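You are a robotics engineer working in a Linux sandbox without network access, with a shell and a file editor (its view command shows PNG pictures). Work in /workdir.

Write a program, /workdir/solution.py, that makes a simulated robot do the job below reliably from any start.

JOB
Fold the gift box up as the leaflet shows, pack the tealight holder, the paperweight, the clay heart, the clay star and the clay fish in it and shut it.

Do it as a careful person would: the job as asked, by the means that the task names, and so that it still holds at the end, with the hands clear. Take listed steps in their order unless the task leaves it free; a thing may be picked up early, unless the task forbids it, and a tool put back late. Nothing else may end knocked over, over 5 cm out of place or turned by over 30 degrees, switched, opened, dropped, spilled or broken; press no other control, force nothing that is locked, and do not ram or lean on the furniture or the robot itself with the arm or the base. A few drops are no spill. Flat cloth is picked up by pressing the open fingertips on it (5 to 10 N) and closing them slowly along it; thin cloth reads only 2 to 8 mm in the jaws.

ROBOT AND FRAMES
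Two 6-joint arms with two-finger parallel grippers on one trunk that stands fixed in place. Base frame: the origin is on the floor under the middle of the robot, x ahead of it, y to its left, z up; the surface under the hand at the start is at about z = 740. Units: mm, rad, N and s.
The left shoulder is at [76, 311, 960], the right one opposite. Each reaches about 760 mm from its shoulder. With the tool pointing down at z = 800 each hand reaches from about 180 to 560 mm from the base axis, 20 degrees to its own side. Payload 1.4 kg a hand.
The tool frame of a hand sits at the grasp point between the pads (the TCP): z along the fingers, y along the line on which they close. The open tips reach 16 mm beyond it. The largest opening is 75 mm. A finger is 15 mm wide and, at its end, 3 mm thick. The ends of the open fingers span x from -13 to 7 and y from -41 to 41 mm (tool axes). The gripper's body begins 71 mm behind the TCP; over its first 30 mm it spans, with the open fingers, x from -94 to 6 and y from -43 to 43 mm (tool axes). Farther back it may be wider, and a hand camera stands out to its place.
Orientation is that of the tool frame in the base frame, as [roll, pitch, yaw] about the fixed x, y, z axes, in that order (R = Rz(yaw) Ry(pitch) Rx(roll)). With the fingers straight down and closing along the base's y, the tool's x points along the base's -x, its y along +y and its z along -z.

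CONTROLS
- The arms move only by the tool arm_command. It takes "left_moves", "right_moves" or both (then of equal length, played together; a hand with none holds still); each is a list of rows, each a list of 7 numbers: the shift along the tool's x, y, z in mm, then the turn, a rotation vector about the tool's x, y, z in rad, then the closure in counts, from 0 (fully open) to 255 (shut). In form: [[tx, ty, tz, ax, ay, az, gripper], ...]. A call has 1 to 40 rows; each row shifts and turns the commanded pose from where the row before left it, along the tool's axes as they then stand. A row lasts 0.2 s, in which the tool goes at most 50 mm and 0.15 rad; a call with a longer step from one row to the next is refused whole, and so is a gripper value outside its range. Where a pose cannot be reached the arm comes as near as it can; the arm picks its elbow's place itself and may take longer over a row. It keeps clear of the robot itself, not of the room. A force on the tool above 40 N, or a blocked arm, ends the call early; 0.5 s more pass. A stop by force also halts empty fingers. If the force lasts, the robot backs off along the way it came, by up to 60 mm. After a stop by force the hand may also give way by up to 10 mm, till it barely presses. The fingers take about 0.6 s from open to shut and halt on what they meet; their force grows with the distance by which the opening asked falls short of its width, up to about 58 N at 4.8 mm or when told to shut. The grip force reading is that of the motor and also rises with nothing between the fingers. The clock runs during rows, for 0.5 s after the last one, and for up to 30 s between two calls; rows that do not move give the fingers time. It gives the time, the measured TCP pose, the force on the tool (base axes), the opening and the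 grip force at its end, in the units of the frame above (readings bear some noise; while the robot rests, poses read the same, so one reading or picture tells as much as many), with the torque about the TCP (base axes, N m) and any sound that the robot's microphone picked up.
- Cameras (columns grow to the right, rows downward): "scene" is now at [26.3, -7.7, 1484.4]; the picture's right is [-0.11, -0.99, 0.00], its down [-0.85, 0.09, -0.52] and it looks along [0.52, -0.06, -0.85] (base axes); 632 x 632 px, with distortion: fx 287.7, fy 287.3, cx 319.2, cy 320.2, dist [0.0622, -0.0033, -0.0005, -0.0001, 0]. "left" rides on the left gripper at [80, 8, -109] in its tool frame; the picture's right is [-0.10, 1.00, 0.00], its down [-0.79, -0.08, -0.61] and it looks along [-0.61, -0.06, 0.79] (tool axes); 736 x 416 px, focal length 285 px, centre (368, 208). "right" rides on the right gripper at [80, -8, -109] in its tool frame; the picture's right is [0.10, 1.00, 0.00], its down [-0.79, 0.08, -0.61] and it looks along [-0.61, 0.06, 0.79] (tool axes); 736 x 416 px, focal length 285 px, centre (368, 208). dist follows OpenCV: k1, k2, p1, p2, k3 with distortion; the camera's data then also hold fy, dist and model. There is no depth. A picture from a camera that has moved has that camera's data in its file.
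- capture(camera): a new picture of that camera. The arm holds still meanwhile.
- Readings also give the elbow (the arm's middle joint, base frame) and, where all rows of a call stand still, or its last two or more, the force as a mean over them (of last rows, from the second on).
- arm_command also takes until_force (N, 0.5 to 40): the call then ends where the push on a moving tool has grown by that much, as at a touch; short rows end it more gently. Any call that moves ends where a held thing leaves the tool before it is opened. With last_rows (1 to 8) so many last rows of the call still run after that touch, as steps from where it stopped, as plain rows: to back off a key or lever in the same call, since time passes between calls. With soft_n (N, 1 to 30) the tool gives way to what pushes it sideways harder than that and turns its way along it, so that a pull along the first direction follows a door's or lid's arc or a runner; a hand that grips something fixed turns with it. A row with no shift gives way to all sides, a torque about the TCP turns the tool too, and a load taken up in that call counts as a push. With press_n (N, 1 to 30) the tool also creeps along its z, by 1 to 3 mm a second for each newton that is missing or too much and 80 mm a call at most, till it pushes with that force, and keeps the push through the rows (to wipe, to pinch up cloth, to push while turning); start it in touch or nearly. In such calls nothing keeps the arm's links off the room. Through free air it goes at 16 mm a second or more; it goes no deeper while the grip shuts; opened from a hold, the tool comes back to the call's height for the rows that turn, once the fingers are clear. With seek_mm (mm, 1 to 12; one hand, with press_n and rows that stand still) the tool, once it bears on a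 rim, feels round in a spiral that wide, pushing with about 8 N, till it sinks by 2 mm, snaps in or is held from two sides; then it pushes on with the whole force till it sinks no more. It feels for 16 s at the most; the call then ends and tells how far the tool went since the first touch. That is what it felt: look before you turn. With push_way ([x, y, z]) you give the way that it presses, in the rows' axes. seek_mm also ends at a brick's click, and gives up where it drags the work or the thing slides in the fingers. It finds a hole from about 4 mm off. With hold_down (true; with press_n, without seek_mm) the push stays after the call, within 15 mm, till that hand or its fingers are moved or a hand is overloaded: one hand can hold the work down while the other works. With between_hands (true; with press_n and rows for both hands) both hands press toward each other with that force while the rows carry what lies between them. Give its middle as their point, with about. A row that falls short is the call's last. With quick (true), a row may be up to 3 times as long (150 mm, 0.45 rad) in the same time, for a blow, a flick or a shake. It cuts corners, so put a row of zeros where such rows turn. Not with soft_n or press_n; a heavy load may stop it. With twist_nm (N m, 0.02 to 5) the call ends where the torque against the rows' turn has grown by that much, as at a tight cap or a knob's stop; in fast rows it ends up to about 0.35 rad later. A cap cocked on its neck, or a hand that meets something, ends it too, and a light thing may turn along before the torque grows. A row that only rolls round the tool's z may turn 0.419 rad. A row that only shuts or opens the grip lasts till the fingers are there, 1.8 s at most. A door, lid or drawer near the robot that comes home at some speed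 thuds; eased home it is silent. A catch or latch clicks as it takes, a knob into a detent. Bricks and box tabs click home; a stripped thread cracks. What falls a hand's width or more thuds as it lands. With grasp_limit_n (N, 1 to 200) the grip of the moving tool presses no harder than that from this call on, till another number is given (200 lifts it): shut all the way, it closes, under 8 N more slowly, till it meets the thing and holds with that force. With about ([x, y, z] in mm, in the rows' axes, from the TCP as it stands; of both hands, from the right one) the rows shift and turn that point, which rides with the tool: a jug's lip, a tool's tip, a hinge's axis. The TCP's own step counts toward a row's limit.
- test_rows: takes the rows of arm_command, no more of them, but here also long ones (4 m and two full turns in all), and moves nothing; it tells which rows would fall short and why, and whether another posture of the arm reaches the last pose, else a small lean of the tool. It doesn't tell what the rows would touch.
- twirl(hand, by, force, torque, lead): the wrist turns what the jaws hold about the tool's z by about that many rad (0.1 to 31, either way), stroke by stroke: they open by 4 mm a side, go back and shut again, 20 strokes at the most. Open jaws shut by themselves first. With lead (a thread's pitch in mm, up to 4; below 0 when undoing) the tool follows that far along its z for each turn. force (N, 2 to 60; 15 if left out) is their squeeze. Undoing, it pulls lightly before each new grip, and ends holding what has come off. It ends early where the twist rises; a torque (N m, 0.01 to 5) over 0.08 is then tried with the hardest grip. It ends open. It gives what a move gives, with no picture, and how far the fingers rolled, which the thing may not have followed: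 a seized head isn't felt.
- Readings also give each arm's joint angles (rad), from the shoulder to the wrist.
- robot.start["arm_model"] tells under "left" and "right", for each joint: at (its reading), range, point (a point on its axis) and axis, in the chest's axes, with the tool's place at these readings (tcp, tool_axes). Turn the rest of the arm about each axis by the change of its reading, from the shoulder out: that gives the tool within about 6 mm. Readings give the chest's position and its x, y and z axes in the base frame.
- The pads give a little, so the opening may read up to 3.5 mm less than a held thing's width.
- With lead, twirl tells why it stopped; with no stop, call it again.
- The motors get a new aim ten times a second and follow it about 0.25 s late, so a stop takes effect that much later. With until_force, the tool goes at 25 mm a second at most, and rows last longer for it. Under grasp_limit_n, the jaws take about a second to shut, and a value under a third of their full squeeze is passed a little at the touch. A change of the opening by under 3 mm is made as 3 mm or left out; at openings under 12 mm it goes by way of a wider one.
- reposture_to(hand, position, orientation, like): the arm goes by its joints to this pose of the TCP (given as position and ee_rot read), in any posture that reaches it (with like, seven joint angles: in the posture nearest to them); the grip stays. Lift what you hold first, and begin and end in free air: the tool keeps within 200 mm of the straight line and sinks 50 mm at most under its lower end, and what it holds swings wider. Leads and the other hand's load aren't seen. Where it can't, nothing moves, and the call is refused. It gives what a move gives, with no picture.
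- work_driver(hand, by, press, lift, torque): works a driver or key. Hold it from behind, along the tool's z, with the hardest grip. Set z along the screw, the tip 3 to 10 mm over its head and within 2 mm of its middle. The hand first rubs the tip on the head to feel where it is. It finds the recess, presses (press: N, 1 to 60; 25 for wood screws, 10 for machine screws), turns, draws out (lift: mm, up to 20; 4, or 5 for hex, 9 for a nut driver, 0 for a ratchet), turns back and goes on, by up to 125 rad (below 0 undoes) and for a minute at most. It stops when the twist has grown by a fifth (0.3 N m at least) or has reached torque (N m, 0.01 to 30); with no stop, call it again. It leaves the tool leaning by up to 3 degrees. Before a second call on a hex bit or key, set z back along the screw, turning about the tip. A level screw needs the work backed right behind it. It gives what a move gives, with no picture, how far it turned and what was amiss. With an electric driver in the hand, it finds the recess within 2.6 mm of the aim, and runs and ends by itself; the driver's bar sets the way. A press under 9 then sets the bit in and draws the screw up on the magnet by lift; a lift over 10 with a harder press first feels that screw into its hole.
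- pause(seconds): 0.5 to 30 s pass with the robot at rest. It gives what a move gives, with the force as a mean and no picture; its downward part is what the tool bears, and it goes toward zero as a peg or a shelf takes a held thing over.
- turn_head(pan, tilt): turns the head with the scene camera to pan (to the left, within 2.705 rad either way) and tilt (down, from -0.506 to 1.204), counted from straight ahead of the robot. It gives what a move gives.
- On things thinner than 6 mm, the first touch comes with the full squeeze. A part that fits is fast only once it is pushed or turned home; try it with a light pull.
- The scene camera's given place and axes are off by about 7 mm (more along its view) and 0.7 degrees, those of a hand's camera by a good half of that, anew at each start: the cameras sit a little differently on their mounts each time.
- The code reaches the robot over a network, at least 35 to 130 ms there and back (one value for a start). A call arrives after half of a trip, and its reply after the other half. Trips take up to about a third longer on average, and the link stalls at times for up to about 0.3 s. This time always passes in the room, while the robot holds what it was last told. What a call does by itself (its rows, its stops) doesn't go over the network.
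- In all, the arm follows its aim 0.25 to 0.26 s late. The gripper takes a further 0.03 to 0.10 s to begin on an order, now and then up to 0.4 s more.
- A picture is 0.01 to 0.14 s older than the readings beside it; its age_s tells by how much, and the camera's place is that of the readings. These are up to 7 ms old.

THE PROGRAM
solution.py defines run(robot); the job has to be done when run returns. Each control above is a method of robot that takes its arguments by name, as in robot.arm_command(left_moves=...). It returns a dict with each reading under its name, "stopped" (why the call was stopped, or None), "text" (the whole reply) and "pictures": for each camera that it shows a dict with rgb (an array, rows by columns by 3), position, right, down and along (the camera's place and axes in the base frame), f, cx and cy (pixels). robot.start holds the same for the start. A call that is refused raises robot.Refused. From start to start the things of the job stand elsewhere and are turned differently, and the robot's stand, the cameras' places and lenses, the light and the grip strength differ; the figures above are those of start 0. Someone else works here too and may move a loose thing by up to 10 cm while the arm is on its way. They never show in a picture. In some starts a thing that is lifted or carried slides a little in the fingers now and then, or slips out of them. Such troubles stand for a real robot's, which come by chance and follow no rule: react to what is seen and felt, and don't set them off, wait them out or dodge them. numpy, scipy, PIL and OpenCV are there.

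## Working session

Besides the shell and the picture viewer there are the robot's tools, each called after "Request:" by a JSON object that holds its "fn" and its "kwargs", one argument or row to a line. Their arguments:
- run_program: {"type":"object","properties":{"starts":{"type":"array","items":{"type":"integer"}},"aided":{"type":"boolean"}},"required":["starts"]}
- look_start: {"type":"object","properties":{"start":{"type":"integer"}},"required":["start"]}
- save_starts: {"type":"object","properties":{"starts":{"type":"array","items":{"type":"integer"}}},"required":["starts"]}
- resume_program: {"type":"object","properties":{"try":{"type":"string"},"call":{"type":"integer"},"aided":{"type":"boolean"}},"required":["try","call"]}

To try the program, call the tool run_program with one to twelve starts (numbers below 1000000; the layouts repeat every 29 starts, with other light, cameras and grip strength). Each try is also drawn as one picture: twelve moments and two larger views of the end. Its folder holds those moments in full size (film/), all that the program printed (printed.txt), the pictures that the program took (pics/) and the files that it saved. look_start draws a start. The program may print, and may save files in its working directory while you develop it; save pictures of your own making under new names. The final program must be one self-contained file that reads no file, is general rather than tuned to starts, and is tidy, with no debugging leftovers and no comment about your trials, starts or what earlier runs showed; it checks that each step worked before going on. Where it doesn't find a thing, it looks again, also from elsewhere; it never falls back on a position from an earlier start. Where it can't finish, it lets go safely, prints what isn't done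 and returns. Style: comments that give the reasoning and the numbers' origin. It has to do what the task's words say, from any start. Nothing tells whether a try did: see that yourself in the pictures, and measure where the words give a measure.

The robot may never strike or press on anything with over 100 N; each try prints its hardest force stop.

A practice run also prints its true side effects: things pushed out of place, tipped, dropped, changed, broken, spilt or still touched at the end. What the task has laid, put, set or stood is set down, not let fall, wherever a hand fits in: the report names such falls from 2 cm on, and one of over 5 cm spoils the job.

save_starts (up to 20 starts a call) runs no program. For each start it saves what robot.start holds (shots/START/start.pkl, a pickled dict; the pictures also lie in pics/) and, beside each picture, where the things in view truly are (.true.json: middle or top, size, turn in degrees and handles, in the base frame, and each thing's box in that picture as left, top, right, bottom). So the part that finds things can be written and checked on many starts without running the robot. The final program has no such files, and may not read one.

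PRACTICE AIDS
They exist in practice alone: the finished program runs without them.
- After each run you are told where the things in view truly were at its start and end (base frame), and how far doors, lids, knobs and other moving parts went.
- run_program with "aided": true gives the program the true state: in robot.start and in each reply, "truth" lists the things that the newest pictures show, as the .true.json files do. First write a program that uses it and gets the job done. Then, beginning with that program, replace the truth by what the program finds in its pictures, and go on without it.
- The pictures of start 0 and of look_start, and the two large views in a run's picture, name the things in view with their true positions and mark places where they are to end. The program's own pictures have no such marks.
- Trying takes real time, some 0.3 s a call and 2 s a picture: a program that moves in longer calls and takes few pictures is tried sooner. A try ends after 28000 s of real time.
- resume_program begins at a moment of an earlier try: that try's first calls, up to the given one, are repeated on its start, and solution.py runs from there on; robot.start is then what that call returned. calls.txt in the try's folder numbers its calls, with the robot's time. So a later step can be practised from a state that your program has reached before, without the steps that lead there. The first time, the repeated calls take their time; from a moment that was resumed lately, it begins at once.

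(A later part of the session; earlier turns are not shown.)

```bash
cd /workdir && cat src/2see.py
```

```text
# ------------------------------------------------------------------ the box

# Box frame: origin under the middle of the floor, y toward the double front wall,
# x toward the far side. All sizes are measured on the flat blank.
CARD = 2.7
SIDE_X, SIDE_EDGE, EAR_Y, EAR_END = 96.5, 147.6, 83.3, 142.5
WALL_Y, TOP_Y, INNER_Y, INNER_EDGE = 86.7, 137.7, 144.5, 192.8
LID_END, FLAP_EDGE, WING_X, WING_EDGE = -300.8, -344.2, 92.3, 135.1

HALF_OUTLINE = [
    [(0, INNER_EDGE), (38, INNER_EDGE)], [(40, 195.8), (69, 195.8)], [(71, INNER_EDGE), (91, INNER_EDGE), (93.8, 145)],
    [(99, EAR_END), (135.6, EAR_END), (145.7, 122.4), (145.7, 84)], [(SIDE_EDGE, 83), (SIDE_EDGE, -83)],
    [(145.7, -84), (145.7, -122.4), (135.6, -EAR_END), (104, -EAR_END)],
    [(109.9, -152), (124, -170), (WING_EDGE, -191.6), (WING_EDGE, -278), (92.7, -294.9)],
    [(87.3, -302), (75.7, FLAP_EDGE), (0, FLAP_EDGE)], [(36, 77.1), (73, 77.1), (73, 81.5), (36, 81.5), (36, 77.1)]]


def blank_outline():
    """Points every 4 mm along the flat blank's outline and slots, with their outward normals."""
    points, normals = [], []
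    for line in HALF_OUTLINE:
        for a, b in zip(np.array(line[:-1], float), np.array(line[1:], float)):
            length = norm(b - a)
            along, count = (b - a) / length, int((length - 3) // 4)
            for i in range(count):
                x, y = a + along * (2 + (i + .5) / count * (length - 4))
                points += [(x, y, CARD), (-x, y, CARD)]
                normals += [(-along[1], along[0], 0), (along[1], along[0], 0)]
    return np.array(points), np.array(normals)


OUTLINE, OUTWARD = blank_outline()

# A panel: what it hangs on, the middle of its crease, the way it extends when flat, and its corners.
Panel = namedtuple("Panel", "parent hinge out corners")


def panel_table():
    def strip(parent, y, half, end, end_half):
        return Panel(parent, (0, y), (0, np.sign(y)), [(-half, y), (half, y), (end_half, end), (-end_half, end)])

    panels = {"front": strip("floor", WALL_Y, 96, TOP_Y, 96), "top": strip("front", TOP_Y, 96, INNER_Y, 94),
              "inner": strip("top", INNER_Y, 93.8, INNER_EDGE, 91), "back": strip("floor", -WALL_Y, 96, -TOP_Y, 96),
              "lid": strip("back", -TOP_Y, WING_X, LID_END, WING_X), "flap": strip("lid", LID_END, 87.3, FLAP_EDGE, 75.7)}
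    for name, sx in (("far", 1), ("near", -1)):
        panels[name + " side"] = Panel("floor", (sx * SIDE_X, 0), (sx, 0), np.array(
            [(SIDE_X, -EAR_Y), (SIDE_EDGE, -EAR_Y), (SIDE_EDGE, EAR_Y), (SIDE_X, EAR_Y)]) * [sx, 1])
        panels[name + " wing"] = Panel("lid", (sx * WING_X, -235), (sx, 0), np.array(
            [(WING_X, -142), (109.9, -152), (124, -170), (WING_EDGE, -191.6), (WING_EDGE, -278), (WING_X, -295)]) * [sx, 1])
        for end, sy in (("front", 1), ("back", -1)):
            panels[f"{name} {end} ear"] = Panel(name + " side", (sx * 122, sy * EAR_Y), (0, sy), np.array(
                [(99, EAR_Y), (145.7, EAR_Y), (145.7, 122.4), (135.6, EAR_END), (99, EAR_END)]) * [sx, sy])
    panels["floor"] = Panel(None, (0, 0), (0, 0), [(-SIDE_X, -WALL_Y), (SIDE_X, -WALL_Y), (SIDE_X, WALL_Y), (-SIDE_X, WALL_Y)])
    return {name: Panel(parent, np.r_[hinge, CARD / 2], np.r_[out, 0.], np.c_[corners, np.full(len(corners), CARD / 2)])
            for name, (parent, hinge, out, corners) in panels.items()}


PANELS = panel_table()


def panel_pose(name, angles):
    """What the folds (degrees, by panel) do to a panel's points, in the box frame."""
    parent, hinge, out, _ = PANELS[name]
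    if parent is None:
        return np.eye(4)
    axes = turn(np.radians(angles[name]) * np.cross(out, UP))
    return panel_pose(parent, angles) @ frame(axes, hinge - axes @ hinge)


def length_of(name):
    panel = PANELS[name]
    return ((panel.corners - panel.hinge) @ panel.out).max()


def underside(name, reach, along=0.0, **angles):
    """A point on a panel's outer face, `reach` from its crease and `along` it; the way that the panel
    extends; and the way into it. Panels that are not named lie flat."""
    panel, pose = PANELS[name], panel_pose(name, {**dict.fromkeys(PANELS, 0), **angles})
    point = panel.hinge * [1, 1, 0] + reach * panel.out + along * np.abs(np.cross(panel.out, UP))
    return carry(pose, point), pose[:3, :3] @ panel.out, pose[:3, 2]


def rims(angles):
    """Points every 12 mm along the rims of all panels."""
    corners = [carry(panel_pose(name, angles), panel.corners) for name, panel in PANELS.items()]
    return np.vstack([np.linspace(a, b, int(norm(b - a) / 12) + 2) for c in corners for a, b in zip(c, np.roll(c, 1, 0))])


# ----------------------------------------------------------------- pictures

# The logarithms of red and of blue over green, less those of the table.
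TINTS = {"table": (0, 0), "card": (.3, -.45), "clay fish": (-.2, .19), "tealight holder": (.18, -.19),
         "paperweight": (-.18, -.42), "clay heart": (.82, -.37), "clay star": (.25, -.8)}


class View:
    """A picture, its lens, and the pose of its camera (columns: right, down, along)."""

    def __init__(self, picture, camera=None):
        self.picture = picture
        axes = np.column_stack([picture[key] for key in ("right", "down", "along")])
        self.camera = frame(turn(turn_of(axes)), picture["position"]) if camera is None else camera
        self.rgb = cv2.GaussianBlur(picture["rgb"].astype(np.float32), (0, 0), .7)
        red, blue = self.rgb[..., 0], self.rgb[..., 2]
        # Brown card is warm and the blue table cold, whatever the light.
        self.warmth = (red - blue) / (red + blue + 60)
        self.brown = red - .6 * blue
        # Colours are told apart beside the table's own, which takes the camera's colour cast out.
        green = self.rgb[..., 1]
        tint = np.log((self.rgb[..., ::2] + 6) / (green[..., None] + 6))
        cold = (self.warmth < -.06) & (blue > green)
        tint -= np.median(tint[cold], 0) if cold.sum() > 5000 else (-.15, .12)
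        nearest = norm(tint[..., None, :] - np.array(list(TINTS.values())), axis=-1).argmin(-1)
        self.shows = {name: nearest == i for i, name in enumerate(TINTS)}
        self.shows["tealight holder"] &= green > .6 * np.median(green[self.shows["table"] | cold])      # not the black hands
        self.card, self.table = self.shows["card"], self.shows["table"]

    def pixels(self, points, camera=None):
        camera, lens = self.camera if camera is None else camera, self.picture
        d = (points - camera[:3, 3]) @ camera[:3, :3]
        depth = np.maximum(d[..., 2], 1)
        x, y = d[..., 0] / depth, d[..., 1] / depth
        if "dist" in lens:
            k1, k2, p1, p2, k3 = lens["dist"]
            r = np.minimum(x * x + y * y, 4)
            grow = 1 + r * (k1 + r * (k2 + r * k3))
            x, y = (x * grow + 2 * p1 * x * y + p2 * (r + 2 * x * x),
                    y * grow + 2 * p2 * x * y + p1 * (r + 2 * y * y))
        return np.stack([lens["f"] * x + lens["cx"], lens.get("fy", lens["f"]) * y + lens["cy"]], -1) - .5

    def normals(self, points, along, outward, camera=None):
        """Pixels of edge points and the edges' outward normals in the picture."""
        at = self.pixels(points, camera)
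        tangent = self.pixels(points + along, camera) - at
        normal = unit(np.c_[tangent[:, 1], -tangent[:, 0]] + 1e-9)
        return at, normal * np.where(np.sum(normal * (self.pixels(points + outward, camera) - at), 1) < 0, -1, 1)[:, None]


def sample(image, pixels):
    """The image at these pixels (rows by columns by 2); NaN outside it."""
    pixels = np.clip(pixels, -9, 9999).astype(np.float32)
    return cv2.remap(image, pixels[..., 0], pixels[..., 1], cv2.INTER_LINEAR, borderValue=(np.nan,) * 3)


def peak(values, index):
    """The fraction of a step by which each row's true peak lies beside index."""
    rows = np.arange(len(index))
    a, b, c = values[rows, index - 1], values[rows, index], values[rows, index + 1]
    return np.clip(.5 * (a - c) / np.minimum(a - 2 * b + c, -1e-6), -1, 1)


def outline_edges(view, camera, reach):
    """Where card meets table within reach (pixels) of the outline, for a camera pose in the box frame."""
    at, normal = view.normals(OUTLINE, np.cross([0, 0, 1], OUTWARD), OUTWARD, camera)
    steps = np.arange(-reach - 3, reach + 3.1, .5)
    line = at[:, None] + normal[:, None] * steps[:, None]
    warmth, brown = sample(view.warmth, line), sample(view.brown, line)
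    inside, outside = warmth[:, :-12], np.minimum(warmth[:, 12:], warmth[:, 9:-3])
    slope, steps = np.nan_to_num(brown[:, 4:-8] - brown[:, 8:-4]), steps[6:-6]
    score = slope * (inside > .03) * (outside < 0) * (inside - outside > .13) * (1 - .3 * np.abs(steps) / reach)
    best = np.clip(score.argmax(1), 1, len(steps) - 2)
    return at + normal * (steps[best] + .5 * peak(slope, best))[:, None], normal, score.max(1) > 6


def fit_outline(view, camera, reaches):
    """The camera's pose in the box frame from the flat blank's outline.
    Returns it with its 6 x 6 weight, the number of edge points that agree and their scatter."""
    scale = np.array([30, 30, 30, .1, .1, .1])
    for reach in reaches:
        edges, normal, found = outline_edges(view, camera, reach)
        if found.sum() < 30:
            return camera, None, 0, 9.0
        fit = least_squares(lambda x: np.r_[np.sum((view.pixels(OUTLINE[found], camera @ small(x)) - edges[found])
                                                   * normal[found], 1), x / scale],
                            np.zeros(6), loss="cauchy", f_scale=max(.5, reach / 6), x_scale=scale, max_nfev=15)
        camera = camera @ small(fit.x)
    good = fit.fun[:-6][np.abs(fit.fun[:-6]) < 1.2]
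    return camera, fit.jac.T @ fit.jac, len(good), float(np.sqrt(np.mean(good ** 2))) if len(good) else 9.0


def search_outline(view, camera, degrees):
    """The camera's pose in the box frame when it may be turned by that many degrees from the one given."""
    inside, outside = (np.nan_to_num(cv2.GaussianBlur(m.astype(np.float32), (0, 0), 3))
                       for m in (view.warmth > .06, view.warmth < -.06))
    grid = np.radians(np.arange(-degrees, degrees + .1, 1.5))
    tries = [camera @ frame(turn([a, b, c])) for a in grid for b in grid for c in grid[::2]]
    a, b = (np.array([view.pixels(OUTLINE[::3] + d * OUTWARD[::3], c) for c in tries]) for d in (-7, 7))
    score = np.nan_to_num(sample(inside, a) * sample(outside, b)).sum(1)
    fits = [fit_outline(view, tries[i], (20, 12, 6, 3, 3)) for i in np.argsort(-score)[:12:3]]
    return max(fits, key=lambda fit: fit[2] / (fit[3] + .15))


def table_map(view, image, xs, ys, z=TABLE):
    """The image laid onto the level z: rows along xs, columns along ys."""
    x, y = np.meshgrid(xs, ys, indexing="ij")
    return sample(image, view.pixels(np.stack([x, y, np.full_like(x, z)], -1)))


def find_blank(view):
    """The flat blank's pose by the scene camera's given pose, and that camera's true pose beside it."""
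    cell = 4.0
    xs, ys = np.arange(-200, 1200, cell), np.arange(-800, 900, cell)
    warmth = np.nan_to_num(table_map(view, view.warmth, xs, ys))
    level = np.clip(warmth / .08, -1, 1).astype(np.float32)
    best, half = (-np.inf,), 100
    for yaw in np.radians(np.arange(-180, 180, 3)):
        pattern = np.zeros((2 * half + 1,) * 2, np.float32)
        for offset, value in ((-20, 1), (-7, 1), (7, -1), (20, -1)):
            cells = np.round((OUTLINE + offset * OUTWARD) @ turn([0, 0, yaw]).T / cell).astype(int) + half
            np.add.at(pattern, (cells[:, 0], cells[:, 1]), value)
        _, score, _, (column, row) = cv2.minMaxLoc(cv2.matchTemplate(level, pattern, cv2.TM_CCORR))
        best = max(best, (score, xs[row + half], ys[column + half], yaw))
    camera, _, count, scatter = fit_outline(view, inv(on_table(*best[1:])) @ view.camera, (8, 5, 3, 3))
    if count < 200 or scatter > .5:
        return None
    seen = view.camera @ inv(camera)
    box = on_table(seen[0, 3], seen[1, 3], yaw_of(seen))
    return box, box @ camera


def finger_outline(gap):
    """Points and directions along both fingertips' outlines, as a hand camera sees them."""
    corners = np.array([(TIP_FRONT, 6.0, -3.5), (TIP_FRONT, TIP_THICK, TIP_Z), (TIP_FRONT, 0, TIP_Z),
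                        (TIP_BACK, 0, TIP_Z + .2), (-27.7, 0, -13.4)]) + [0, gap / 2, 0]
    shares = (np.linspace(.05, .9, 14), np.linspace(.3, .7, 5), np.linspace(.2, .8, 6), np.linspace(.1, .8, 12))
    points = np.vstack([a + np.outer(s, b - a) for a, b, s in zip(corners, corners[1:], shares)])
    along = np.vstack([np.tile(unit(b - a), (len(s), 1)) for a, b, s in zip(corners, corners[1:], shares)])
    return np.vstack([points, points * [1, -1, 1]]), np.vstack([along, along * [-1, 1, -1]])


def finger_edges(views, mount, gap):
    """The fingertips' outlines. They stand still in a hand's pictures, so the median shows them best."""
    grey = np.log(np.median([view.picture["rgb"].mean(2) for view in views], 0) + 10).astype(np.float32)
    points, along = finger_outline(gap)
    at = views[0].pixels(points, mount)
    tangent = views[0].pixels(points + along, mount) - at
    normal = unit(np.c_[-tangent[:, 1], tangent[:, 0]])
    shifts = np.stack(np.meshgrid(*[np.arange(-24, 25.)] * 2), -1).reshape(-1, 1, 2)
    steps = np.arange(-3.5, 3.6, .25)
    for finger in np.split(np.arange(len(points)), 2):
        here, out = at[finger], 1.5 * normal[finger]
        contrast = np.minimum(sample(grey, here + shifts + out) - sample(grey, here + shifts - out), .7)
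        here = here + shifts[np.nan_to_num(contrast).sum(1).argmax()]
        light = np.exp(sample(grey, here[:, None] + normal[finger][:, None] * steps[:, None]))
        rise = light[:, 4:] - light[:, :-4]
        weight = np.maximum(rise - .5 * rise.max(1, keepdims=True), 0) + 1e-9
        at[finger] = here + normal[finger] * (weight @ steps[2:-2] / weight.sum(1))[:, None]
    return points, at, normal


class Sighting:
    """One true pose of a hand camera, with the readings at that moment."""

    def __init__(self, arm, camera, weight):
        self.joints, self.torque = arm.joints, arm.gravity(arm.joints)
        self.rounding = inv(arm.chain(arm.joints)[0]) @ arm.reading
        self.camera = camera
        # Edge points err by 0.5 px as they share their errors; the joints' play adds 0.4 mm and 0.1 degrees.
        spread = inv(weight) * .5 ** 2 + np.diag(np.square([.4] * 3 + [.0018] * 3))
        self.whiten = inv(np.linalg.cholesky(spread))

    def miss(self, arm, fix):
        way = inv(self.camera) @ arm.true_pose(self.joints, fix, self.torque) @ self.rounding \
            @ arm.given_mount @ small(fix[12:18])
        return self.whiten @ np.r_[way[:3, 3], turn_of(way)]


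def fit_arm(arm, sightings, view=None, fingers=None):
    """Fits the arm's corrections; returns each sighting's miss in standard deviations."""
    def misses(x):
        fix = arm.USUAL + x * arm.SPREAD
        parts = [s.miss(arm, fix) for s in sightings]
        if fingers is not None:
            points, edges, normal = fingers
            parts.append(np.sum((view.pixels(points, arm.given_mount @ small(fix[12:18])) - edges) * normal, 1) / .8)
        # Soft bounds keep one bad picture from spoiling the fit.
        r = np.concatenate(parts)
        return np.r_[r / (1 + (r / 4) ** 2) ** .25, x]

    fit = least_squares(misses, (arm.fix - arm.USUAL) / arm.SPREAD, max_nfev=20, ftol=1e-4)
    arm.fix = arm.USUAL + fit.x * arm.SPREAD
    arm.aim = arm.true_pose(arm.aim_joints)
    return np.array([np.sqrt(np.mean(s.miss(arm, arm.fix) ** 2)) for s in sightings])


class Table:
    """The table top and the leaflet that stands on it, from a scene picture of the flat blank."""

    XS, YS = np.arange(100, 1100, 3.0), np.arange(-900, 900, 3.0)

    def __init__(self, view, box):
        def mapped(mask):
            return (table_map(view, mask.astype(np.float32), self.XS, self.YS) > .5).astype(np.uint8)

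        blue = cv2.morphologyEx(mapped(view.table), cv2.MORPH_OPEN, np.ones((5, 5)))
        blank = np.zeros_like(blue)
        cv2.fillConvexPoly(blank, cv2.convexHull(self.cells(carry(box, OUTLINE + 6 * OUTWARD)).astype(np.int32)), 1)
        parts = cv2.connectedComponents(blue | blank)[1]
        own = (parts == parts[blank > 0][0]) & (blue > 0)
        self.rim = cv2.convexHull(cv2.findNonZero(own.astype(np.uint8)))
        top = cv2.fillConvexPoly(np.zeros_like(blue), self.rim, 1)
        # What hides the table beyond the blank's middle, and is wider than an item, is the leaflet.
        items = mapped(cv2.dilate(sum(view.shows[name] for name in ITEMS if name != "tealight holder").astype(np.uint8), np.ones((3, 3))))
        hidden = top & ~(blue | blank | items) & (self.XS > box[0, 3])[:, None]
        hidden = cv2.morphologyEx(hidden, cv2.MORPH_OPEN, np.ones((1, 30)))
        hidden &= cv2.dilate(cv2.morphologyEx(top & ~blue & ~blank, cv2.MORPH_OPEN, np.ones((25, 60))), np.ones((9, 9)))
        self.leaflet, self.half_width = on_table(2000, 0, 0), 0
        xs, ys = self.XS[hidden.argmax(0)][hidden.any(0)], self.YS[hidden.any(0)]
        if len(ys) > 50:
            # Its foot is the straight line that most of the hidden part's near border follows.
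            lines = [np.polyfit(ys[[i, i + 40]], xs[[i, i + 40]], 1) for i in range(0, len(ys) - 40, 3)]
            foot = max((np.abs(np.polyval(line, ys) - xs) < 5 + 50 * min(0, .3 - abs(line[0])) for line in lines), key=np.sum)
            line, middle = np.polyfit(ys[foot], xs[foot], 1), (ys[foot][0] + ys[foot][-1]) / 2
            self.leaflet = on_table(np.polyval(line, middle), middle, -np.arctan(line[0]))
            # It is an A3 sheet; what is not seen of its width may be on either side.
            self.half_width = max(np.ptp(ys[foot]) / 2, 425 - np.ptp(ys[foot]) / 2)

    def cells(self, points):
        return (np.asarray(points, float)[..., 1::-1] - [self.YS[0], self.XS[0]]) / 3

    def inside(self, point):
        """How many mm a point lies within the table's edge."""
        return 3 * cv2.pointPolygonTest(self.rim, tuple(self.cells(point)), True)

    def off_leaflet(self, balls):
        """By how many mm balls stay before or beside the leaflet, which leans back by 30 degrees."""
        x, y, z = carry(inv(self.leaflet), balls[:, :3]).T
        return (np.maximum(.46 * z - .89 * x, np.abs(y) - self.half_width) - balls[:, 3]).min()


# The items' heights (mm) and areas (square mm), in the order of packing.
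ITEMS = {"clay fish": (16, 1400), "tealight holder": (19, 2370), "paperweight": (18, 1880),
         "clay heart": (16, 1430), "clay star": (16, 1200)}
Item = namedtuple("Item", "middle footprint")


def find_item(view, name, allowed, level=TABLE):
    """An item's middle and footprint (points around that middle), or None. `allowed` tells where it can be.
    A picture shows an item's flanks too; its footprint is what its outline covers both low and high."""
    height, area = ITEMS[name]
    mask = cv2.morphologyEx(view.shows[name].astype(np.uint8), cv2.MORPH_OPEN, np.ones((3, 3)))
    mask = cv2.morphologyEx(mask, cv2.MORPH_CLOSE, np.ones((3, 3)))
    cv2.drawContours(mask, cv2.findContours(mask, cv2.RETR_EXTERNAL, cv2.CHAIN_APPROX_SIMPLE)[0], -1, 1, -1)
    xs, ys = np.arange(120, 950, 1.5), np.arange(-750, 750, 1.5)
    low, high = (table_map(view, mask.astype(np.float32), xs, ys, level + share * height) > .5 for share in (.15, .85))
    count, parts, stats, middles = cv2.connectedComponentsWithStats((low & high).astype(np.uint8))
    found = []
    for i in range(1, count):
        middle = np.array([xs[0] + 1.5 * middles[i, 1], ys[0] + 1.5 * middles[i, 0], level])
        size = stats[i, 4] * 1.5 ** 2 / area
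        if .35 < size < 1.6 and max(stats[i, 2:4]) * 1.5 < 85 and allowed(middle):
            rows, columns = np.nonzero(parts == i)
            found.append((abs(np.log(size)), i, Item(middle, np.c_[xs[rows], ys[columns]] - middle[:2])))
    return min(found)[2] if found else None


class Tracker:
    """Finds the box's pose and folds by drawing it and comparing the drawing with a picture.
    The comparison is on brownness: none on the table, much on lying card, less on standing card."""

    FINE = 3         # the drawing's pixels to one of the picture

    def __init__(self, view, box):
        self.view = view
        near = view.pixels(carry(box, [(x, y, z) for x in (-200, 200) for y in (-400, 250) for z in (0, 110)]))
        self.corner = np.maximum(near.min(0).astype(int), 0)
        window = np.s_[self.corner[1]:int(near[:, 1].max()), self.corner[0]:int(near[:, 0].max())]
        card, table = view.card[window], view.table[window]
        self.seen = sum(weight * (image - np.median(image[table])) / (np.percentile(image[card], 70) - np.median(image[table]))
                        for weight, image in ((.6, view.brown[window]), (.4, view.warmth[window]))).astype(np.float32)
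        # The robot, the items and the room say nothing about the box; the blurred rim of the card does.
        self.known = cv2.morphologyEx((card | table).astype(np.uint8), cv2.MORPH_CLOSE, np.ones((5, 5))) > 0
        self.fine = cv2.resize(self.seen, None, fx=self.FINE, fy=self.FINE)

    @staticmethod
    def solids(angles):
        return [carry(panel_pose(name, angles), np.vstack([panel.corners + side * CARD / 2 * UP for side in (-1, 1)]))
                for name, panel in PANELS.items()]

    def paint(self, box, angles):
        """A picture of panel numbers, and how bright each panel is likely to be."""
        labels, solids = np.zeros(self.fine.shape, np.uint8), [carry(box, solid) for solid in self.solids(angles)]
        eye, shades = self.view.camera[:3, 3], np.zeros(len(solids) + 1)
        # Seen from above, the higher panel hides the lower, and of two walls the nearer hides the farther.
        middles = np.array([solid.mean(0) for solid in solids])
        for i in np.argsort(middles[:, 2] - .04 * norm((middles - eye)[:, :2], axis=1)):
            at = (self.view.pixels(solids[i]) - self.corner + .5) * self.FINE - .5
            cv2.fillConvexPoly(labels, cv2.convexHull(np.round(at * 16).astype(np.int32)), int(i) + 1, shift=4)
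            normal = unit(solids[i][len(solids[i]) // 2] - solids[i][0])
            shades[i + 1] = .6 + .4 * np.clip(normal[2] * np.sign(normal @ (eye - solids[i][0])), -.3, 1)
        return labels, shades

    def shrink(self, drawing):
        return cv2.resize(drawing.astype(np.float32), self.seen.shape[::-1], interpolation=cv2.INTER_AREA)

    def locate(self, box, angles):
        """The pose, within 160 mm and 36 degrees of the one given, at which the box's outline matches best."""
        half, steps = 110, 4.0 * np.arange(-150, 151)
        xs, ys = box[0, 3] + steps, box[1, 3] + steps
        level = np.nan_to_num(table_map(self.view, self.view.card.astype(np.float32) - self.view.table, xs, ys))
        shape, (column, row) = np.zeros(self.view.card.shape, np.float32), self.corner
        shape[row:row + self.seen.shape[0], column:column + self.seen.shape[1]] = self.shrink(self.paint(box, angles)[0] > 0)
        shape = np.nan_to_num(table_map(self.view, shape, xs[40:-40], ys[40:-40]))
        pattern, best = shape - cv2.GaussianBlur(shape, (0, 0), 4), (-np.inf,)
        for degrees in np.arange(-36, 37, 1.5):
            turned = cv2.warpAffine(pattern, cv2.getRotationMatrix2D((half, half), degrees, 1), pattern.shape)
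            _, score, _, (column, row) = cv2.minMaxLoc(cv2.matchTemplate(level, turned, cv2.TM_CCORR))
            best = max(best, (score, xs[row + half], ys[column + half], yaw_of(box) + np.radians(degrees)))
        return on_table(*best[1:])

    def misses(self, box, angles, shades=None):
        """The drawing less the picture. Unless given, the panels' shades are drawn toward those seen."""
        labels, likely = self.paint(box, angles)
        if shades is None:
            on = (labels > 0) & np.kron(self.known, np.ones((self.FINE,) * 2, bool))
            count, total = (np.bincount(labels[on], w, len(likely)) for w in (None, self.fine[on]))
            shades = np.clip((total + 300 * likely) / (count + 300), likely - .2, likely + .2) * (likely > 0)
        drawing = self.shrink(shades.astype(np.float32)[labels])
        return (cv2.GaussianBlur(drawing, (0, 0), .95) - self.seen)[self.known], shades

    def cost(self, state):
        return np.log1p((self.misses(*state)[0] / .25) ** 2).sum()

    def misfit(self, box, angles):
        """The share of the picture on and around the box that contradicts the drawing."""
        around = cv2.dilate(self.shrink(self.paint(box, angles)[0] > 0), np.ones((9, 9)))[self.known] > .5
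        return np.sum(np.abs(self.misses(box, angles)[0][around]) > .55) / (around.sum() + 200)

    def refine(self, box, angles, loose):
        """Fits the pose, and the angles of the loose panels, by Gauss-Newton steps."""
        def moved(x):
            return box @ frame(turn([0, 0, x[2] / 200]), [x[0], x[1], 0]), \
                {**angles, **{name: angles[name] + 1.5 * d for name, d in zip(loose, x[3:])}}

        for _ in range(4):
            miss, shades = self.misses(box, angles)
            slope = np.array([self.misses(*moved(x), shades)[0] - self.misses(*moved(-x), shades)[0]
                              for x in np.eye(3 + len(loose))]) / 2
            weighted = slope / (1 + (miss / .25) ** 2)
            step = np.linalg.solve(weighted @ slope.T + .01 * np.eye(len(slope)), -weighted @ miss)
            box, angles = moved(np.clip(step, -4, 4))
        return box, angles

    def fit(self, box, angles, guesses):
        """The pose and the folds that suit the picture best. Each guess gives the angles of some panels;
        the first and the last differ most."""
        folds = [{**angles, **guess} for guess in guesses]
        box, best = min(((self.locate(box, fold), fold) for fold in folds[::max(1, len(folds) - 1)]), key=self.cost)
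        box = self.refine(box, best, [])[0]
        return self.refine(*min(((box, fold) for fold in folds), key=self.cost), list(guesses[0]))
```

```bash
cd /workdir && cat src/3station.py src/4pack.py
```

```text
# ------------------------------------------------- moving about and looking

def tip_of(axes, toward, opening):
    """The lowest corner (tool axes) of the fingertip that lies toward that direction."""
    x = np.interp(axes[2, 0], [-.05, .05], [TIP_FRONT, TIP_BACK])
    return np.array([x, np.sign(axes[:, 1] @ toward) * opening / 2, TIP_Z])


def raised(aim, height):
    return Aim(frame(origin=height * UP) @ aim.pose, aim.opening)


def as_balls(points, radius):
    return np.c_[points, np.full(len(points), radius)]


# One way to do a step: the mm that it has to spare, how well it is liked, the arm, and its lists of Aims.
Plan = namedtuple("Plan", "margin score arm parts")


class Station(Rig):
    """Knows where the table, the box and the items are, and takes the hands among them."""

    def __init__(self, robot):
        super().__init__(robot)
        self.box, self.table, self.scene_camera = np.eye(4), None, None
        self.angles = dict.fromkeys(PANELS, 0.0)
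        self.items = {}
        self.parked = set()

    def put(self, axes, place, opening=0.0, toward=(0, 0, 0), force=(0, 0, 0)):
        """The Aim that has one fingertip at a place, pushing with a force (all in the box frame)."""
        tip, turned = axes @ tip_of(axes, np.array(toward, float), opening), self.box[:3, :3]
        return Aim(self.box @ frame(axes, place - tip), opening, np.r_[turned @ force, turned @ np.cross(tip, force)])

    def card_balls(self):
        points = rims(self.angles)
        return as_balls(carry(self.box, points[points[:, 2] > 8]), 2)

    def margin(self, arm, aims):
        """The mm by which Aims keep clear of the arm's limits, of the robot's front and of the leaflet."""
        least, joints = np.inf, None
        for aim in aims:
            joints, miss = arm.solve(aim.pose, joints, aim.push)
            if miss > .5:
                return -10 - miss
            least = min(least, arm.room(joints), arm.room(joints + arm.wind_up(joints, aim.push)),
                        self.table.off_leaflet(arm.balls(joints, aim.opening)))
        return least

    def rate(self, arm, parts, dislike=0.0):
        """A Plan from lists of Aims. More than 20 mm to spare is no better than 20."""
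        margin = self.margin(arm, [aim for part in parts for aim in part[:-1:3] + part[-1:]])
        return Plan(margin, min(margin, 20) - dislike, arm, parts)

    def swept(self, arm, aims):
        balls, joints = [], None
        for aim in aims:
            joints = arm.solve(aim.pose, joints)[0]
            balls.append(arm.balls(joints, aim.opening))
        return np.vstack(balls)

    def route(self, arm, goal, loaded=False):
        """Rows to an Aim by way of the joints, which never meet a limit so. The shoulder lifts the hand
        and its load over the items (20 mm high) and over the card that stands."""
        self.parked.discard(arm)
        first, last, card = arm.aim_joints, arm.solve(goal.pose)[0], self.card_balls()
        path = np.linspace(first, last, int(np.abs(last - first).max() / .08) + 2)
        load = np.array([(x, y, 8) for x in (-22, 22) for y in (-18, 18)] if loaded else np.zeros((0, 3)))

        def lifted(joints, lift):
            return np.clip(joints + [0, -lift, 0, lift, 0, 0], *(arm.limits + [.03, -.03]).T)

        def clear(joints):
            balls = np.vstack([arm.balls(joints, max(goal.opening, arm.opening)), as_balls(carry(arm.true_pose(joints), load), 9)])
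            return (balls[:, 2] - balls[:, 3]).min() > TABLE + 28 and apart(balls, card) > 15

        def in_reach(joints):
            """Draws the hand back from the leaflet, or takes it out from the robot's front, by the elbow."""
            for _ in range(12):
                way = int(self.table is not None and self.table.off_leaflet(arm.balls(joints, OPEN)) < 8) - int(arm.room(joints) < 2.5)
                if way == 0:
                    break
                joints = np.clip(joints + way * np.array([0, -.03, .05, -.02, 0, 0]), *(arm.limits + [.03, -.03]).T)
            return joints

        path = [first] + [in_reach(joints) for joints in path[1:-1]] + [last]
        lifts = maximum_filter1d([next((lift for lift in np.arange(0, .7, .025) if clear(lifted(joints, lift))), .7)
                                  for joints in path], 5)
        poses = [arm.true_pose(lifted(joints, lift)) for joints, lift in zip(path, lifts)]
        return self.track(arm, [Aim(poses[0])] + [Aim(pose, goal.opening) for pose in poses[1:] + [goal.pose]], 25 if loaded else 35)

    def travel(self, arm, goal, loaded=False):
        """Takes a hand through free air to an Aim."""
        self.play({arm: self.route(arm, goal, loaded)}, carrying=loaded)
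        note(self, "hover", arm, goal)  # DEV

    @staticmethod
    def rest(arm):
        """Up and out to the side, clear of the box and of the scene camera's view."""
        return frame(stance(180 + 30 * arm.side), [290, 500 * arm.side, TABLE + 200])

    def park(self, *arms):
        arms = [arm for arm in arms or self.arms.values() if arm not in self.parked]
        if arms:
            self.play({arm: self.route(arm, Aim(self.rest(arm), arm.opening)) for arm in arms}, grasp_limit_n=200)
            self.parked.update(arms)

    def let_go(self, arm):
        """Eases a push off, then lifts the hand."""
        self.move(arm, [raised(Aim(arm.aim), height) for height in (4, 34)], 14)

    def retreat(self):
        """After a trouble: the hands open a little, back out along their fingers and go to rest.
        There they are given their poses anew, since rows only tell changes."""
        for arm in self.arms.values():
            opening = min(OPEN, arm.gap + 16) if arm.squeeze > 2 and arm.opening > 0 or 1 < arm.gap > arm.opening + 1 else arm.opening
            back = Aim(arm.pose @ frame(origin=[0, 0, -12]), opening)
            for aims in [] if arm in self.parked else [[Aim(arm.pose, opening)] * 4 + [back], None]:
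                try:
                    self.move(arm, aims, 12) if aims else self.park(arm)
                except Trouble as trouble:
                    print(f"While the {arm.name} hand backed out: {trouble}")
        for arm in self.arms.values():
            joints = arm.solve(self.rest(arm))[0]
            pose = arm.chain(joints)[0]
            try:
                self.take(self.robot.reposture_to(hand=arm.name, position=pose[:3, 3].tolist(), like=np.insert(joints, 2, 0).tolist(),
                                                  orientation=Rotation.from_matrix(pose[:3, :3]).as_euler("xyz").tolist()))
            except self.robot.Refused as refusal:
                print(f"The {arm.name} hand cannot go to rest: {refusal}")
                continue
            arm.command, arm.aim, arm.aim_joints, arm.push = pose, self.rest(arm), joints, np.zeros(6)
            self.parked.add(arm)

    def survey(self):
        """Finds the flat blank. The head then stays as it is, so the scene camera's pose stays known."""
        self.park()
        for pan, tilt in ((0, 1.0), (0, .85), (.25, 1.0), (-.25, 1.0)):
            self.take(self.robot.turn_head(pan=pan, tilt=tilt))
            view = View(self.picture("scene"))
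            found = find_blank(view)
            if found:
                self.box, self.scene_camera = found
                view.camera = self.scene_camera
                self.table = Table(view, self.box)
                self.spot_items(view)
                return
        raise Trouble("the flat blank is not in sight")

    def on_floor(self, point):
        return np.all(np.abs(carry(inv(self.box), point)[:2]) < [SIDE_X, WALL_Y])

    def find(self, view, name, near=None):
        """An item on the table or on the box's floor; with `near`, within 130 mm of that place."""
        def allowed(middle):
            return self.table.inside(middle) > -15 and self.table.off_leaflet(as_balls([middle], 0)) > -15 \
                and (near is None or norm((middle - near)[:2]) < 130)

        item = find_item(view, name, allowed)
        x, y, _ = carry(inv(self.box), item.middle) if item else (999, 0, 0)
        return find_item(view, name, allowed, TABLE + CARD) if abs(x) < SIDE_X and LID_END < y < WALL_Y else item

    def spot_items(self, view):
        self.items = {name: item for name in ITEMS if (item := self.find(view, name))}

    def look(self, guesses=({},)):
        """Parks the hands and finds the box, the folds that the guesses name, and the items."""
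        self.park()
        view = View(self.picture("scene"), self.scene_camera)
        for _ in range(3):
            before, tracker = self.box, Tracker(view, self.box)
            self.box, angles = tracker.fit(self.box, self.angles, guesses)
            if norm((self.box - before)[:3, 3]) < 30:
                break
        self.angles = angles
        self.spot_items(view)
        seen(self, list(guesses[0]), tracker.misfit(self.box, angles))  # DEV

    def box_moved(self):
        """Someone may have moved the box while the hands were on their way."""
        misfit = Tracker(View(self.picture("scene"), self.scene_camera), self.box).misfit(self.box, self.angles)
        if misfit > .02: log("   misfit", round(misfit, 3))  # DEV
        return misfit > .07

    def check_box(self):
        if self.box_moved():
            raise Trouble("the box is no longer where it was")

    def viewpoints(self, arm):
        """Poses over the blank that differ as much as they can in the joints, in the order of a short tour."""
        s, poses, joints = arm.side, [], []
        for facing in np.arange(180 - 120, 180 + 121, 30):
            for lean_x, lean_y in ((0, 0), (-25, 0), (0, 30 * s), (-20, 38 * s), (10, 15 * s), (-10, -15 * s)):
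                for target, height in (((-30, 60 * s - 40), 110), ((30, 130 * s - 70), 90), ((20, -30), 140)):
                    axes = self.box[:3, :3] @ stance(facing, lean_x, lean_y)
                    # The target lies a little beyond the fingertips in the picture.
                    sight, camera = axes @ [-.42, 0, .91], axes @ arm.given_mount[:3, 3]
                    spot = carry(self.box, [*target, 0])
                    pose = frame(axes, spot + sight * (height + camera[2]) / sight[2] - camera)
                    if sight[2] < -.6 and self.margin(arm, [Aim(pose, OPEN)]) > 22:
                        poses.append(pose)
                        joints.append(arm.solve(pose)[0])
        joints = np.array(joints) * [2, 2, 1.5, 1.5, 2, .8]
        chosen = [int(norm(joints - joints.mean(0), axis=1).argmin())]
        while len(chosen) < 10:
            chosen.append(int(norm(joints[:, None] - joints[chosen], axis=2).min(1).argmax()))
        tour = [chosen.pop(0)]
        while chosen:
            tour.append(chosen.pop(int(norm(joints[chosen] - joints[tour[-1]], axis=1).argmin())))
        return [poses[i] for i in tour]

    def calibrate(self, arm):
        """The readings are off by degrees, but the blank's outline tells the hand camera's true pose."""
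        sightings, views = [], []
        for pose in self.viewpoints(arm):
            self.travel(arm, Aim(pose, OPEN))
            view = View(self.picture(arm.name))
            guess = inv(self.box) @ arm.pose @ arm.mount
            camera, weight, count, scatter = search_outline(view, guess, 9 if len(sightings) < 1 else 4.5)
            log(arm.name, count, round(scatter, 2), (camera[:3, 3] - guess[:3, 3]).round(1))  # DEV
            views.append(view)
            if count >= 70 and scatter < .35:
                sightings.append(Sighting(arm, self.box @ camera, weight))
                fit_arm(arm, sightings)
        misses = fit_arm(arm, sightings, views[0], finger_edges(views, arm.given_mount, OPEN))
        log(misses.round(1), np.degrees(arm.fix[:6]).round(1), arm.fix[6:9].round(1), arm.fix[12:15].round(1))  # DEV
        self.park(arm)
        if np.sum(misses < 3) < 5:
            raise Trouble(f"the {arm.name} hand's camera does not make out the blank")


# ------------------------------------------------------------------ the items

# Places on the box's floor. They keep within 79 mm of the middle across, for the lid's wings,
# and leave a lane at the front for the finger that holds the box down.
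SLOTS = {"clay fish": (0, -33), "tealight holder": (-51, -42), "paperweight": (50, -42),
         "clay heart": (-50, 30), "clay star": (50, 30)}
GRIP = 20.0          # N; the items weigh about 1 N


def width_of(item, facing):
    """The ends (mm from its middle) of what the pads meet of an item when the tool's x has that azimuth."""
    along, across = (item.footprint @ about("z", facing)[:2, :2]).T
    across = across[np.abs(along) < 9]
    return across.min() - 1, across.max() + 1


def fits(x, y, spare=0):
    """Whether points on the box's floor leave room for the lid's wings and flap, and for the back ears."""
    return np.abs(x).max() < 85 - spare and -78 + spare < y.min() and y.max() < 73 - spare


def item_balls(item):
    return as_balls(item.middle + np.c_[item.footprint[::9], np.full(len(item.footprint[::9]), 13)], 3)


class Packer(Station):
    def obstacles(self, name=None):
        return np.vstack([self.card_balls(), *(item_balls(item) for other, item in self.items.items() if other != name)])

    def grasps(self, name, arms):
        """Plans to take an item, best first. The jaws hold surest where it is narrowest; the hand leans,
        about the line on which they close, only to reach far."""
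        item, plans, obstacles = self.items[name], [], self.obstacles(name)
        ends = {facing: width_of(item, facing) for facing in range(0, 360, 12)}
        narrowest = min(b - a for a, b in ends.values())
        for arm in arms:
            for facing, (a, b) in ends.items():
                for lean in (0, -15, 18, 35, 48) if b - a < 64 else ():
                    axes = about("z", facing) @ stance(0, lean)
                    # The fingers reach 5 mm past the item's middle and keep 3 mm off what it lies on.
                    middle = item.middle + about("z", facing) @ [0, (a + b) / 2, 8.5 + abs(lean) / 16]
                    grasp = Aim(frame(axes, middle - axes @ [0, 0, TIP_Z - 5]), min(OPEN, b - a + 18))
                    joints, miss = arm.solve(grasp.pose)
                    if miss < .5:
                        balls = arm.balls(joints, grasp.opening)
                        margin = min(self.margin(arm, [grasp, raised(grasp, 50)]), apart(balls, obstacles) + 10)
                        dislike = .8 * max(0, b - a - narrowest - 2) + .2 * abs(lean) + abs(joints[5])
                        plans.append(Plan(margin, min(margin, 18) - dislike, arm, (grasp, b - a)))
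        return sorted((plan for plan in plans if plan.margin > 3), key=lambda plan: -plan.score)

    def placing(self, name, plan, place):
        """The best Aim that sets a held item down at a place, turned about the upright; or None."""
        item, arm, (grasp, width), obstacles = self.items[name], plan.arm, plan.parts, self.obstacles(name)
        roll, options = arm.solve(grasp.pose)[0][5], []
        for degrees in range(0, 360, 10):
            motion = frame(about("z", degrees), place) @ frame(origin=-item.middle)
            aim, body = Aim(motion @ grasp.pose, min(OPEN, width + 9)), item_balls(item)
            body[:, :3] = carry(motion, body[:, :3])
            x, y, _ = carry(inv(self.box), body[:, :3]).T
            # The fish has to lie along the box, as it is longer than its slot is wide.
            if apart(body, obstacles) < -3 or self.on_floor(place) and (not fits(x, y, 3) or name == "clay fish" and np.ptp(x) > 38):
                continue
            joints, miss = arm.solve(aim.pose)
            margin = miss < .5 and min(self.margin(arm, [aim, raised(aim, 60)]), apart(arm.balls(joints, aim.opening), obstacles) + 10)
            if margin > 3:
                options.append((min(margin, 14) - abs(joints[5] - roll) - (name == "clay fish") * np.ptp(x) / 3, degrees, aim))
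        return max(options)[2] if options else None

    def slots(self, name):
        """Places in the box: the item's own and, should that be taken, the free ones next to it."""
        others = self.obstacles(name)
        spots = sorted(product(range(-54, 55, 6), range(-42, 43, 6)), key=lambda spot: norm(np.subtract(spot, SLOTS[name])))
        places = [carry(self.box, [*spot, CARD]) for spot in [SLOTS[name]] + spots]
        reach = 13 if name == "clay fish" else np.sqrt(ITEMS[name][1] / np.pi)
        places = [place for place in places if apart(as_balls([place + 13 * UP], reach), others) > -1]
        return places[:1] + places[4:40:7]

    def free_places(self, name, arm, outline):
        """The best place on the table in easy reach, off the outline and off the other things."""
        others = np.array([item.middle for other, item in self.items.items() if other != name] + [np.zeros(3)])
        places = [np.array([x, y * arm.side, TABLE]) for x in range(270, 560, 15) for y in range(200, 580, 15)]
        places = [place for place in places if self.table.inside(place) > 50 and cdist([place], others).min() > 80
                  and self.table.off_leaflet(as_balls([place], 0)) > 100
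                  and cv2.pointPolygonTest(outline, tuple(place[:2]), True) < -75]
        return sorted(places, key=lambda place: norm(place[:2] - [380, 380 * arm.side]) + .3 * norm(place - self.items[name].middle))[:1]

    def plan_move(self, name, plans, outline, boxed):
        """One of the grasps and where it leads: into the box if that is asked and can be done, else to a free place."""
        good = [plan for plan in plans[:12] if plan.score > plans[0].score - 8]
        options = list(product(self.slots(name), good)) if boxed else []
        for place, plan in options + [(place, plan) for plan in plans[:14:2] for place in self.free_places(name, plan.arm, outline)]:
            aim = self.placing(name, plan, place)
            if aim:
                return plan, aim
        raise Trouble(f"there is no way to move the {name}")

    def rake(self, name):
        """Presses on an item that is too far away to be grasped, and draws it toward the nearer arm.
        A shut hand on its side can lean farther than an open one, and so reaches farther."""
        item, obstacles, plans = self.items[name], self.obstacles(name), []
        arm = self.left if item.middle[1] > 0 else self.right
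        outward = np.degrees(np.arctan2(*(item.middle - arm.points[0])[1::-1]))
        for swing, facing, lean in product((0, -25, 25), (90, 270), (40, 50, 60)):
            axes, back = about("z", outward) @ stance(facing, -lean), -about("z", outward + swing)[:, 0]
            aims = [Aim(frame(axes, item.middle + ITEMS[name][0] * UP + way * back - axes @ TIP), 0) for way in (3, 30, 60, 85)]
            pull = [pushing(aims[0], -5 * UP)] + [pushing(aim, 2 * back - 5 * UP) for aim in aims[1:]]
            plan = self.rate(arm, [[raised(aims[0], 35), aims[0]], pull], lean / 5 + abs(swing) / 10)
            room = apart(as_balls([item.middle + 13 * UP + way * back for way in (40, 60, 85)], 25), obstacles)
            plans.append(plan._replace(score=plan.score + min(0, room, apart(self.swept(arm, aims), obstacles))))
        margin, _, _, (near, pull) = max(plans, key=lambda plan: plan.score)
        log("  rake", name, item.middle, margin, near[0].pose[:3, 2])  # DEV
        if margin < 3:
            raise Trouble(f"the {name} is out of reach")
        self.travel(arm, near[0])
        self.move(arm, near[1:] + pull, 7)
        note(self, "raked", arm, pull[-1])  # DEV
        self.let_go(arm)

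    def shift(self, name, outline, boxed=False):
        """Takes an item into the box, or off the outline. The hand's camera checks it from just above."""
        plans = self.grasps(name, self.arms.values())
        if not plans or plans[0].margin < 8 and norm((self.items[name].middle - plans[0].arm.points[0])[:2]) > 600:
            return self.rake(name)
        plan, place = self.plan_move(name, plans, outline, boxed)
        arm = plan.arm
        for attempt in range(5):
            hover = raised(plan.parts[0], 45)._replace(opening=OPEN)
            self.travel(arm, hover)
            before = self.items[name].middle
            item = self.find(View(self.picture(arm.name), arm.pose @ arm.mount), name, before)
            if item is None:
                raise Trouble(f"the {name} is no longer where it was")
            self.items[name] = item
            plan, place = self.plan_move(name, self.grasps(name, [arm]), outline, boxed)
            log("  item", name, arm.name, item.middle, (item.middle - before), round(len(item.footprint) * 2.25 / ITEMS[name][1], 2), round(plan.parts[1]), round(plan.margin), plan.parts[0].pose[:3, 2], true_item(self, name))  # DEV
            way = inv(hover.pose) @ raised(plan.parts[0], 45).pose
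            if norm(way[:3, 3]) < 15 and norm(turn_of(way)) < .5 or attempt > 1 and norm(item.middle - before) < 4:
                break
        grasp, width = plan.parts
        self.travel(arm, raised(grasp, 45))
        self.move(arm, [raised(grasp, 22), grasp], 9)
        self.play({arm: [grasp._replace(opening=0)] * 5}, grasp_limit_n=GRIP)
        log("  held", arm.gap, arm.squeeze, arm.miss(grasp))  # DEV
        if not width - 14 < arm.gap < width + 8:
            self.move(arm, [grasp] * 4 + [raised(grasp, 45)], 12)
            raise Trouble(f"the jaws did not get the {name}")
        try:
            self.move(arm, raised(grasp, 30)._replace(opening=0), 10, carrying=True)
            for _ in range(3):
                self.bring(arm, place)
                if not (boxed and self.box_moved()):
                    break
                self.travel(arm, Aim(self.rest(arm), 0), loaded=True)
                self.parked.add(arm)
                self.look()
                self.items[name] = item
                place = self.plan_move(name, [plan], self.outline(self.box), boxed)[1]
            self.set_down(arm, place)
        except Trouble:
            # An item that is still held goes back to where it was, so that it does not fall.
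            if arm.opening == 0 and arm.gap > 10:
                self.bring(arm, grasp)
                self.set_down(arm, grasp)
            raise

    def bring(self, arm, place):
        self.travel(arm, raised(place, 62 if self.on_floor(place.pose[:3, 3]) else 30)._replace(opening=0), loaded=True)
        if arm.gap < 10:
            raise Trouble("the item has slipped out of the jaws")

    def set_down(self, arm, place):
        """A light push makes sure that the item stands before the jaws open."""
        down, place = pushing(place._replace(opening=0), -2 * UP), place._replace(opening=min(OPEN, arm.gap + 11))
        self.move(arm, [raised(down, 20), down], 8, carrying=True)
        log("  down", arm.gap, arm.miss(place))  # DEV
        self.move(arm, [place] * 5 + [raised(place, 25), raised(place, 60)], 12)

    def search(self, name):
        """Looks for an item that the scene camera does not show, with the hands' cameras."""
        for arm in (self.right, self.left):
            for x, y in ((330, 440), (450, 420), (480, 200), (330, 180), (400, 0)):
                aim = Aim(frame(stance(180, -15), [x, y * arm.side, TABLE + 170]), OPEN)
                if self.margin(arm, [aim]) > 3:
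                    self.travel(arm, aim)
                    item = self.find(View(self.picture(arm.name), arm.pose @ arm.mount), name)
                    if item:
                        self.items[name] = item
                        return
            self.park(arm)
        raise Trouble(f"the {name} is not in sight")

    def outline(self, *poses):
        """The part of the table that the blank covers at these poses."""
        return cv2.convexHull(np.vstack([carry(pose, rims(self.angles))[:, :2] for pose in poses]).astype(np.float32))

    def clear_table(self, *poses):
        """Moves the items away that lie within a finger's room of the blank at these poses."""
        for _ in range(12):
            outline = self.outline(self.box, *poses)
            near = [name for name, item in self.items.items()
                    if cv2.pointPolygonTest(outline, tuple(item.middle[:2]), True) > -52 and not self.on_floor(item.middle)]
            if not near:
                return
            self.attempt(lambda: self.shift(near[0], outline))
        raise Trouble("the items could not be got out of the way")

    def attempt(self, action, guesses=({},)):
        """Does something and looks at what came of it."""
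        try:
            action()
            self.park()
        except Trouble as trouble:
            print(f"Trouble: {trouble}")
            log("TROUBLE", trouble)  # DEV
            self.retreat()
        self.look(guesses)

    def packed(self, name):
        return name in self.items and fits(*carry(inv(self.box), item_balls(self.items[name])[:, :3]).T[:2])

    def pack(self, name):
        def action():
            if name not in self.items:
                self.search(name)
            if not self.packed(name):
                self.shift(name, self.outline(self.box), boxed=True)

        for _ in range(6):
            if self.packed(name):
                return
            self.attempt(action)
        if not self.packed(name):
            raise Trouble(f"the {name} is not in the box")
```

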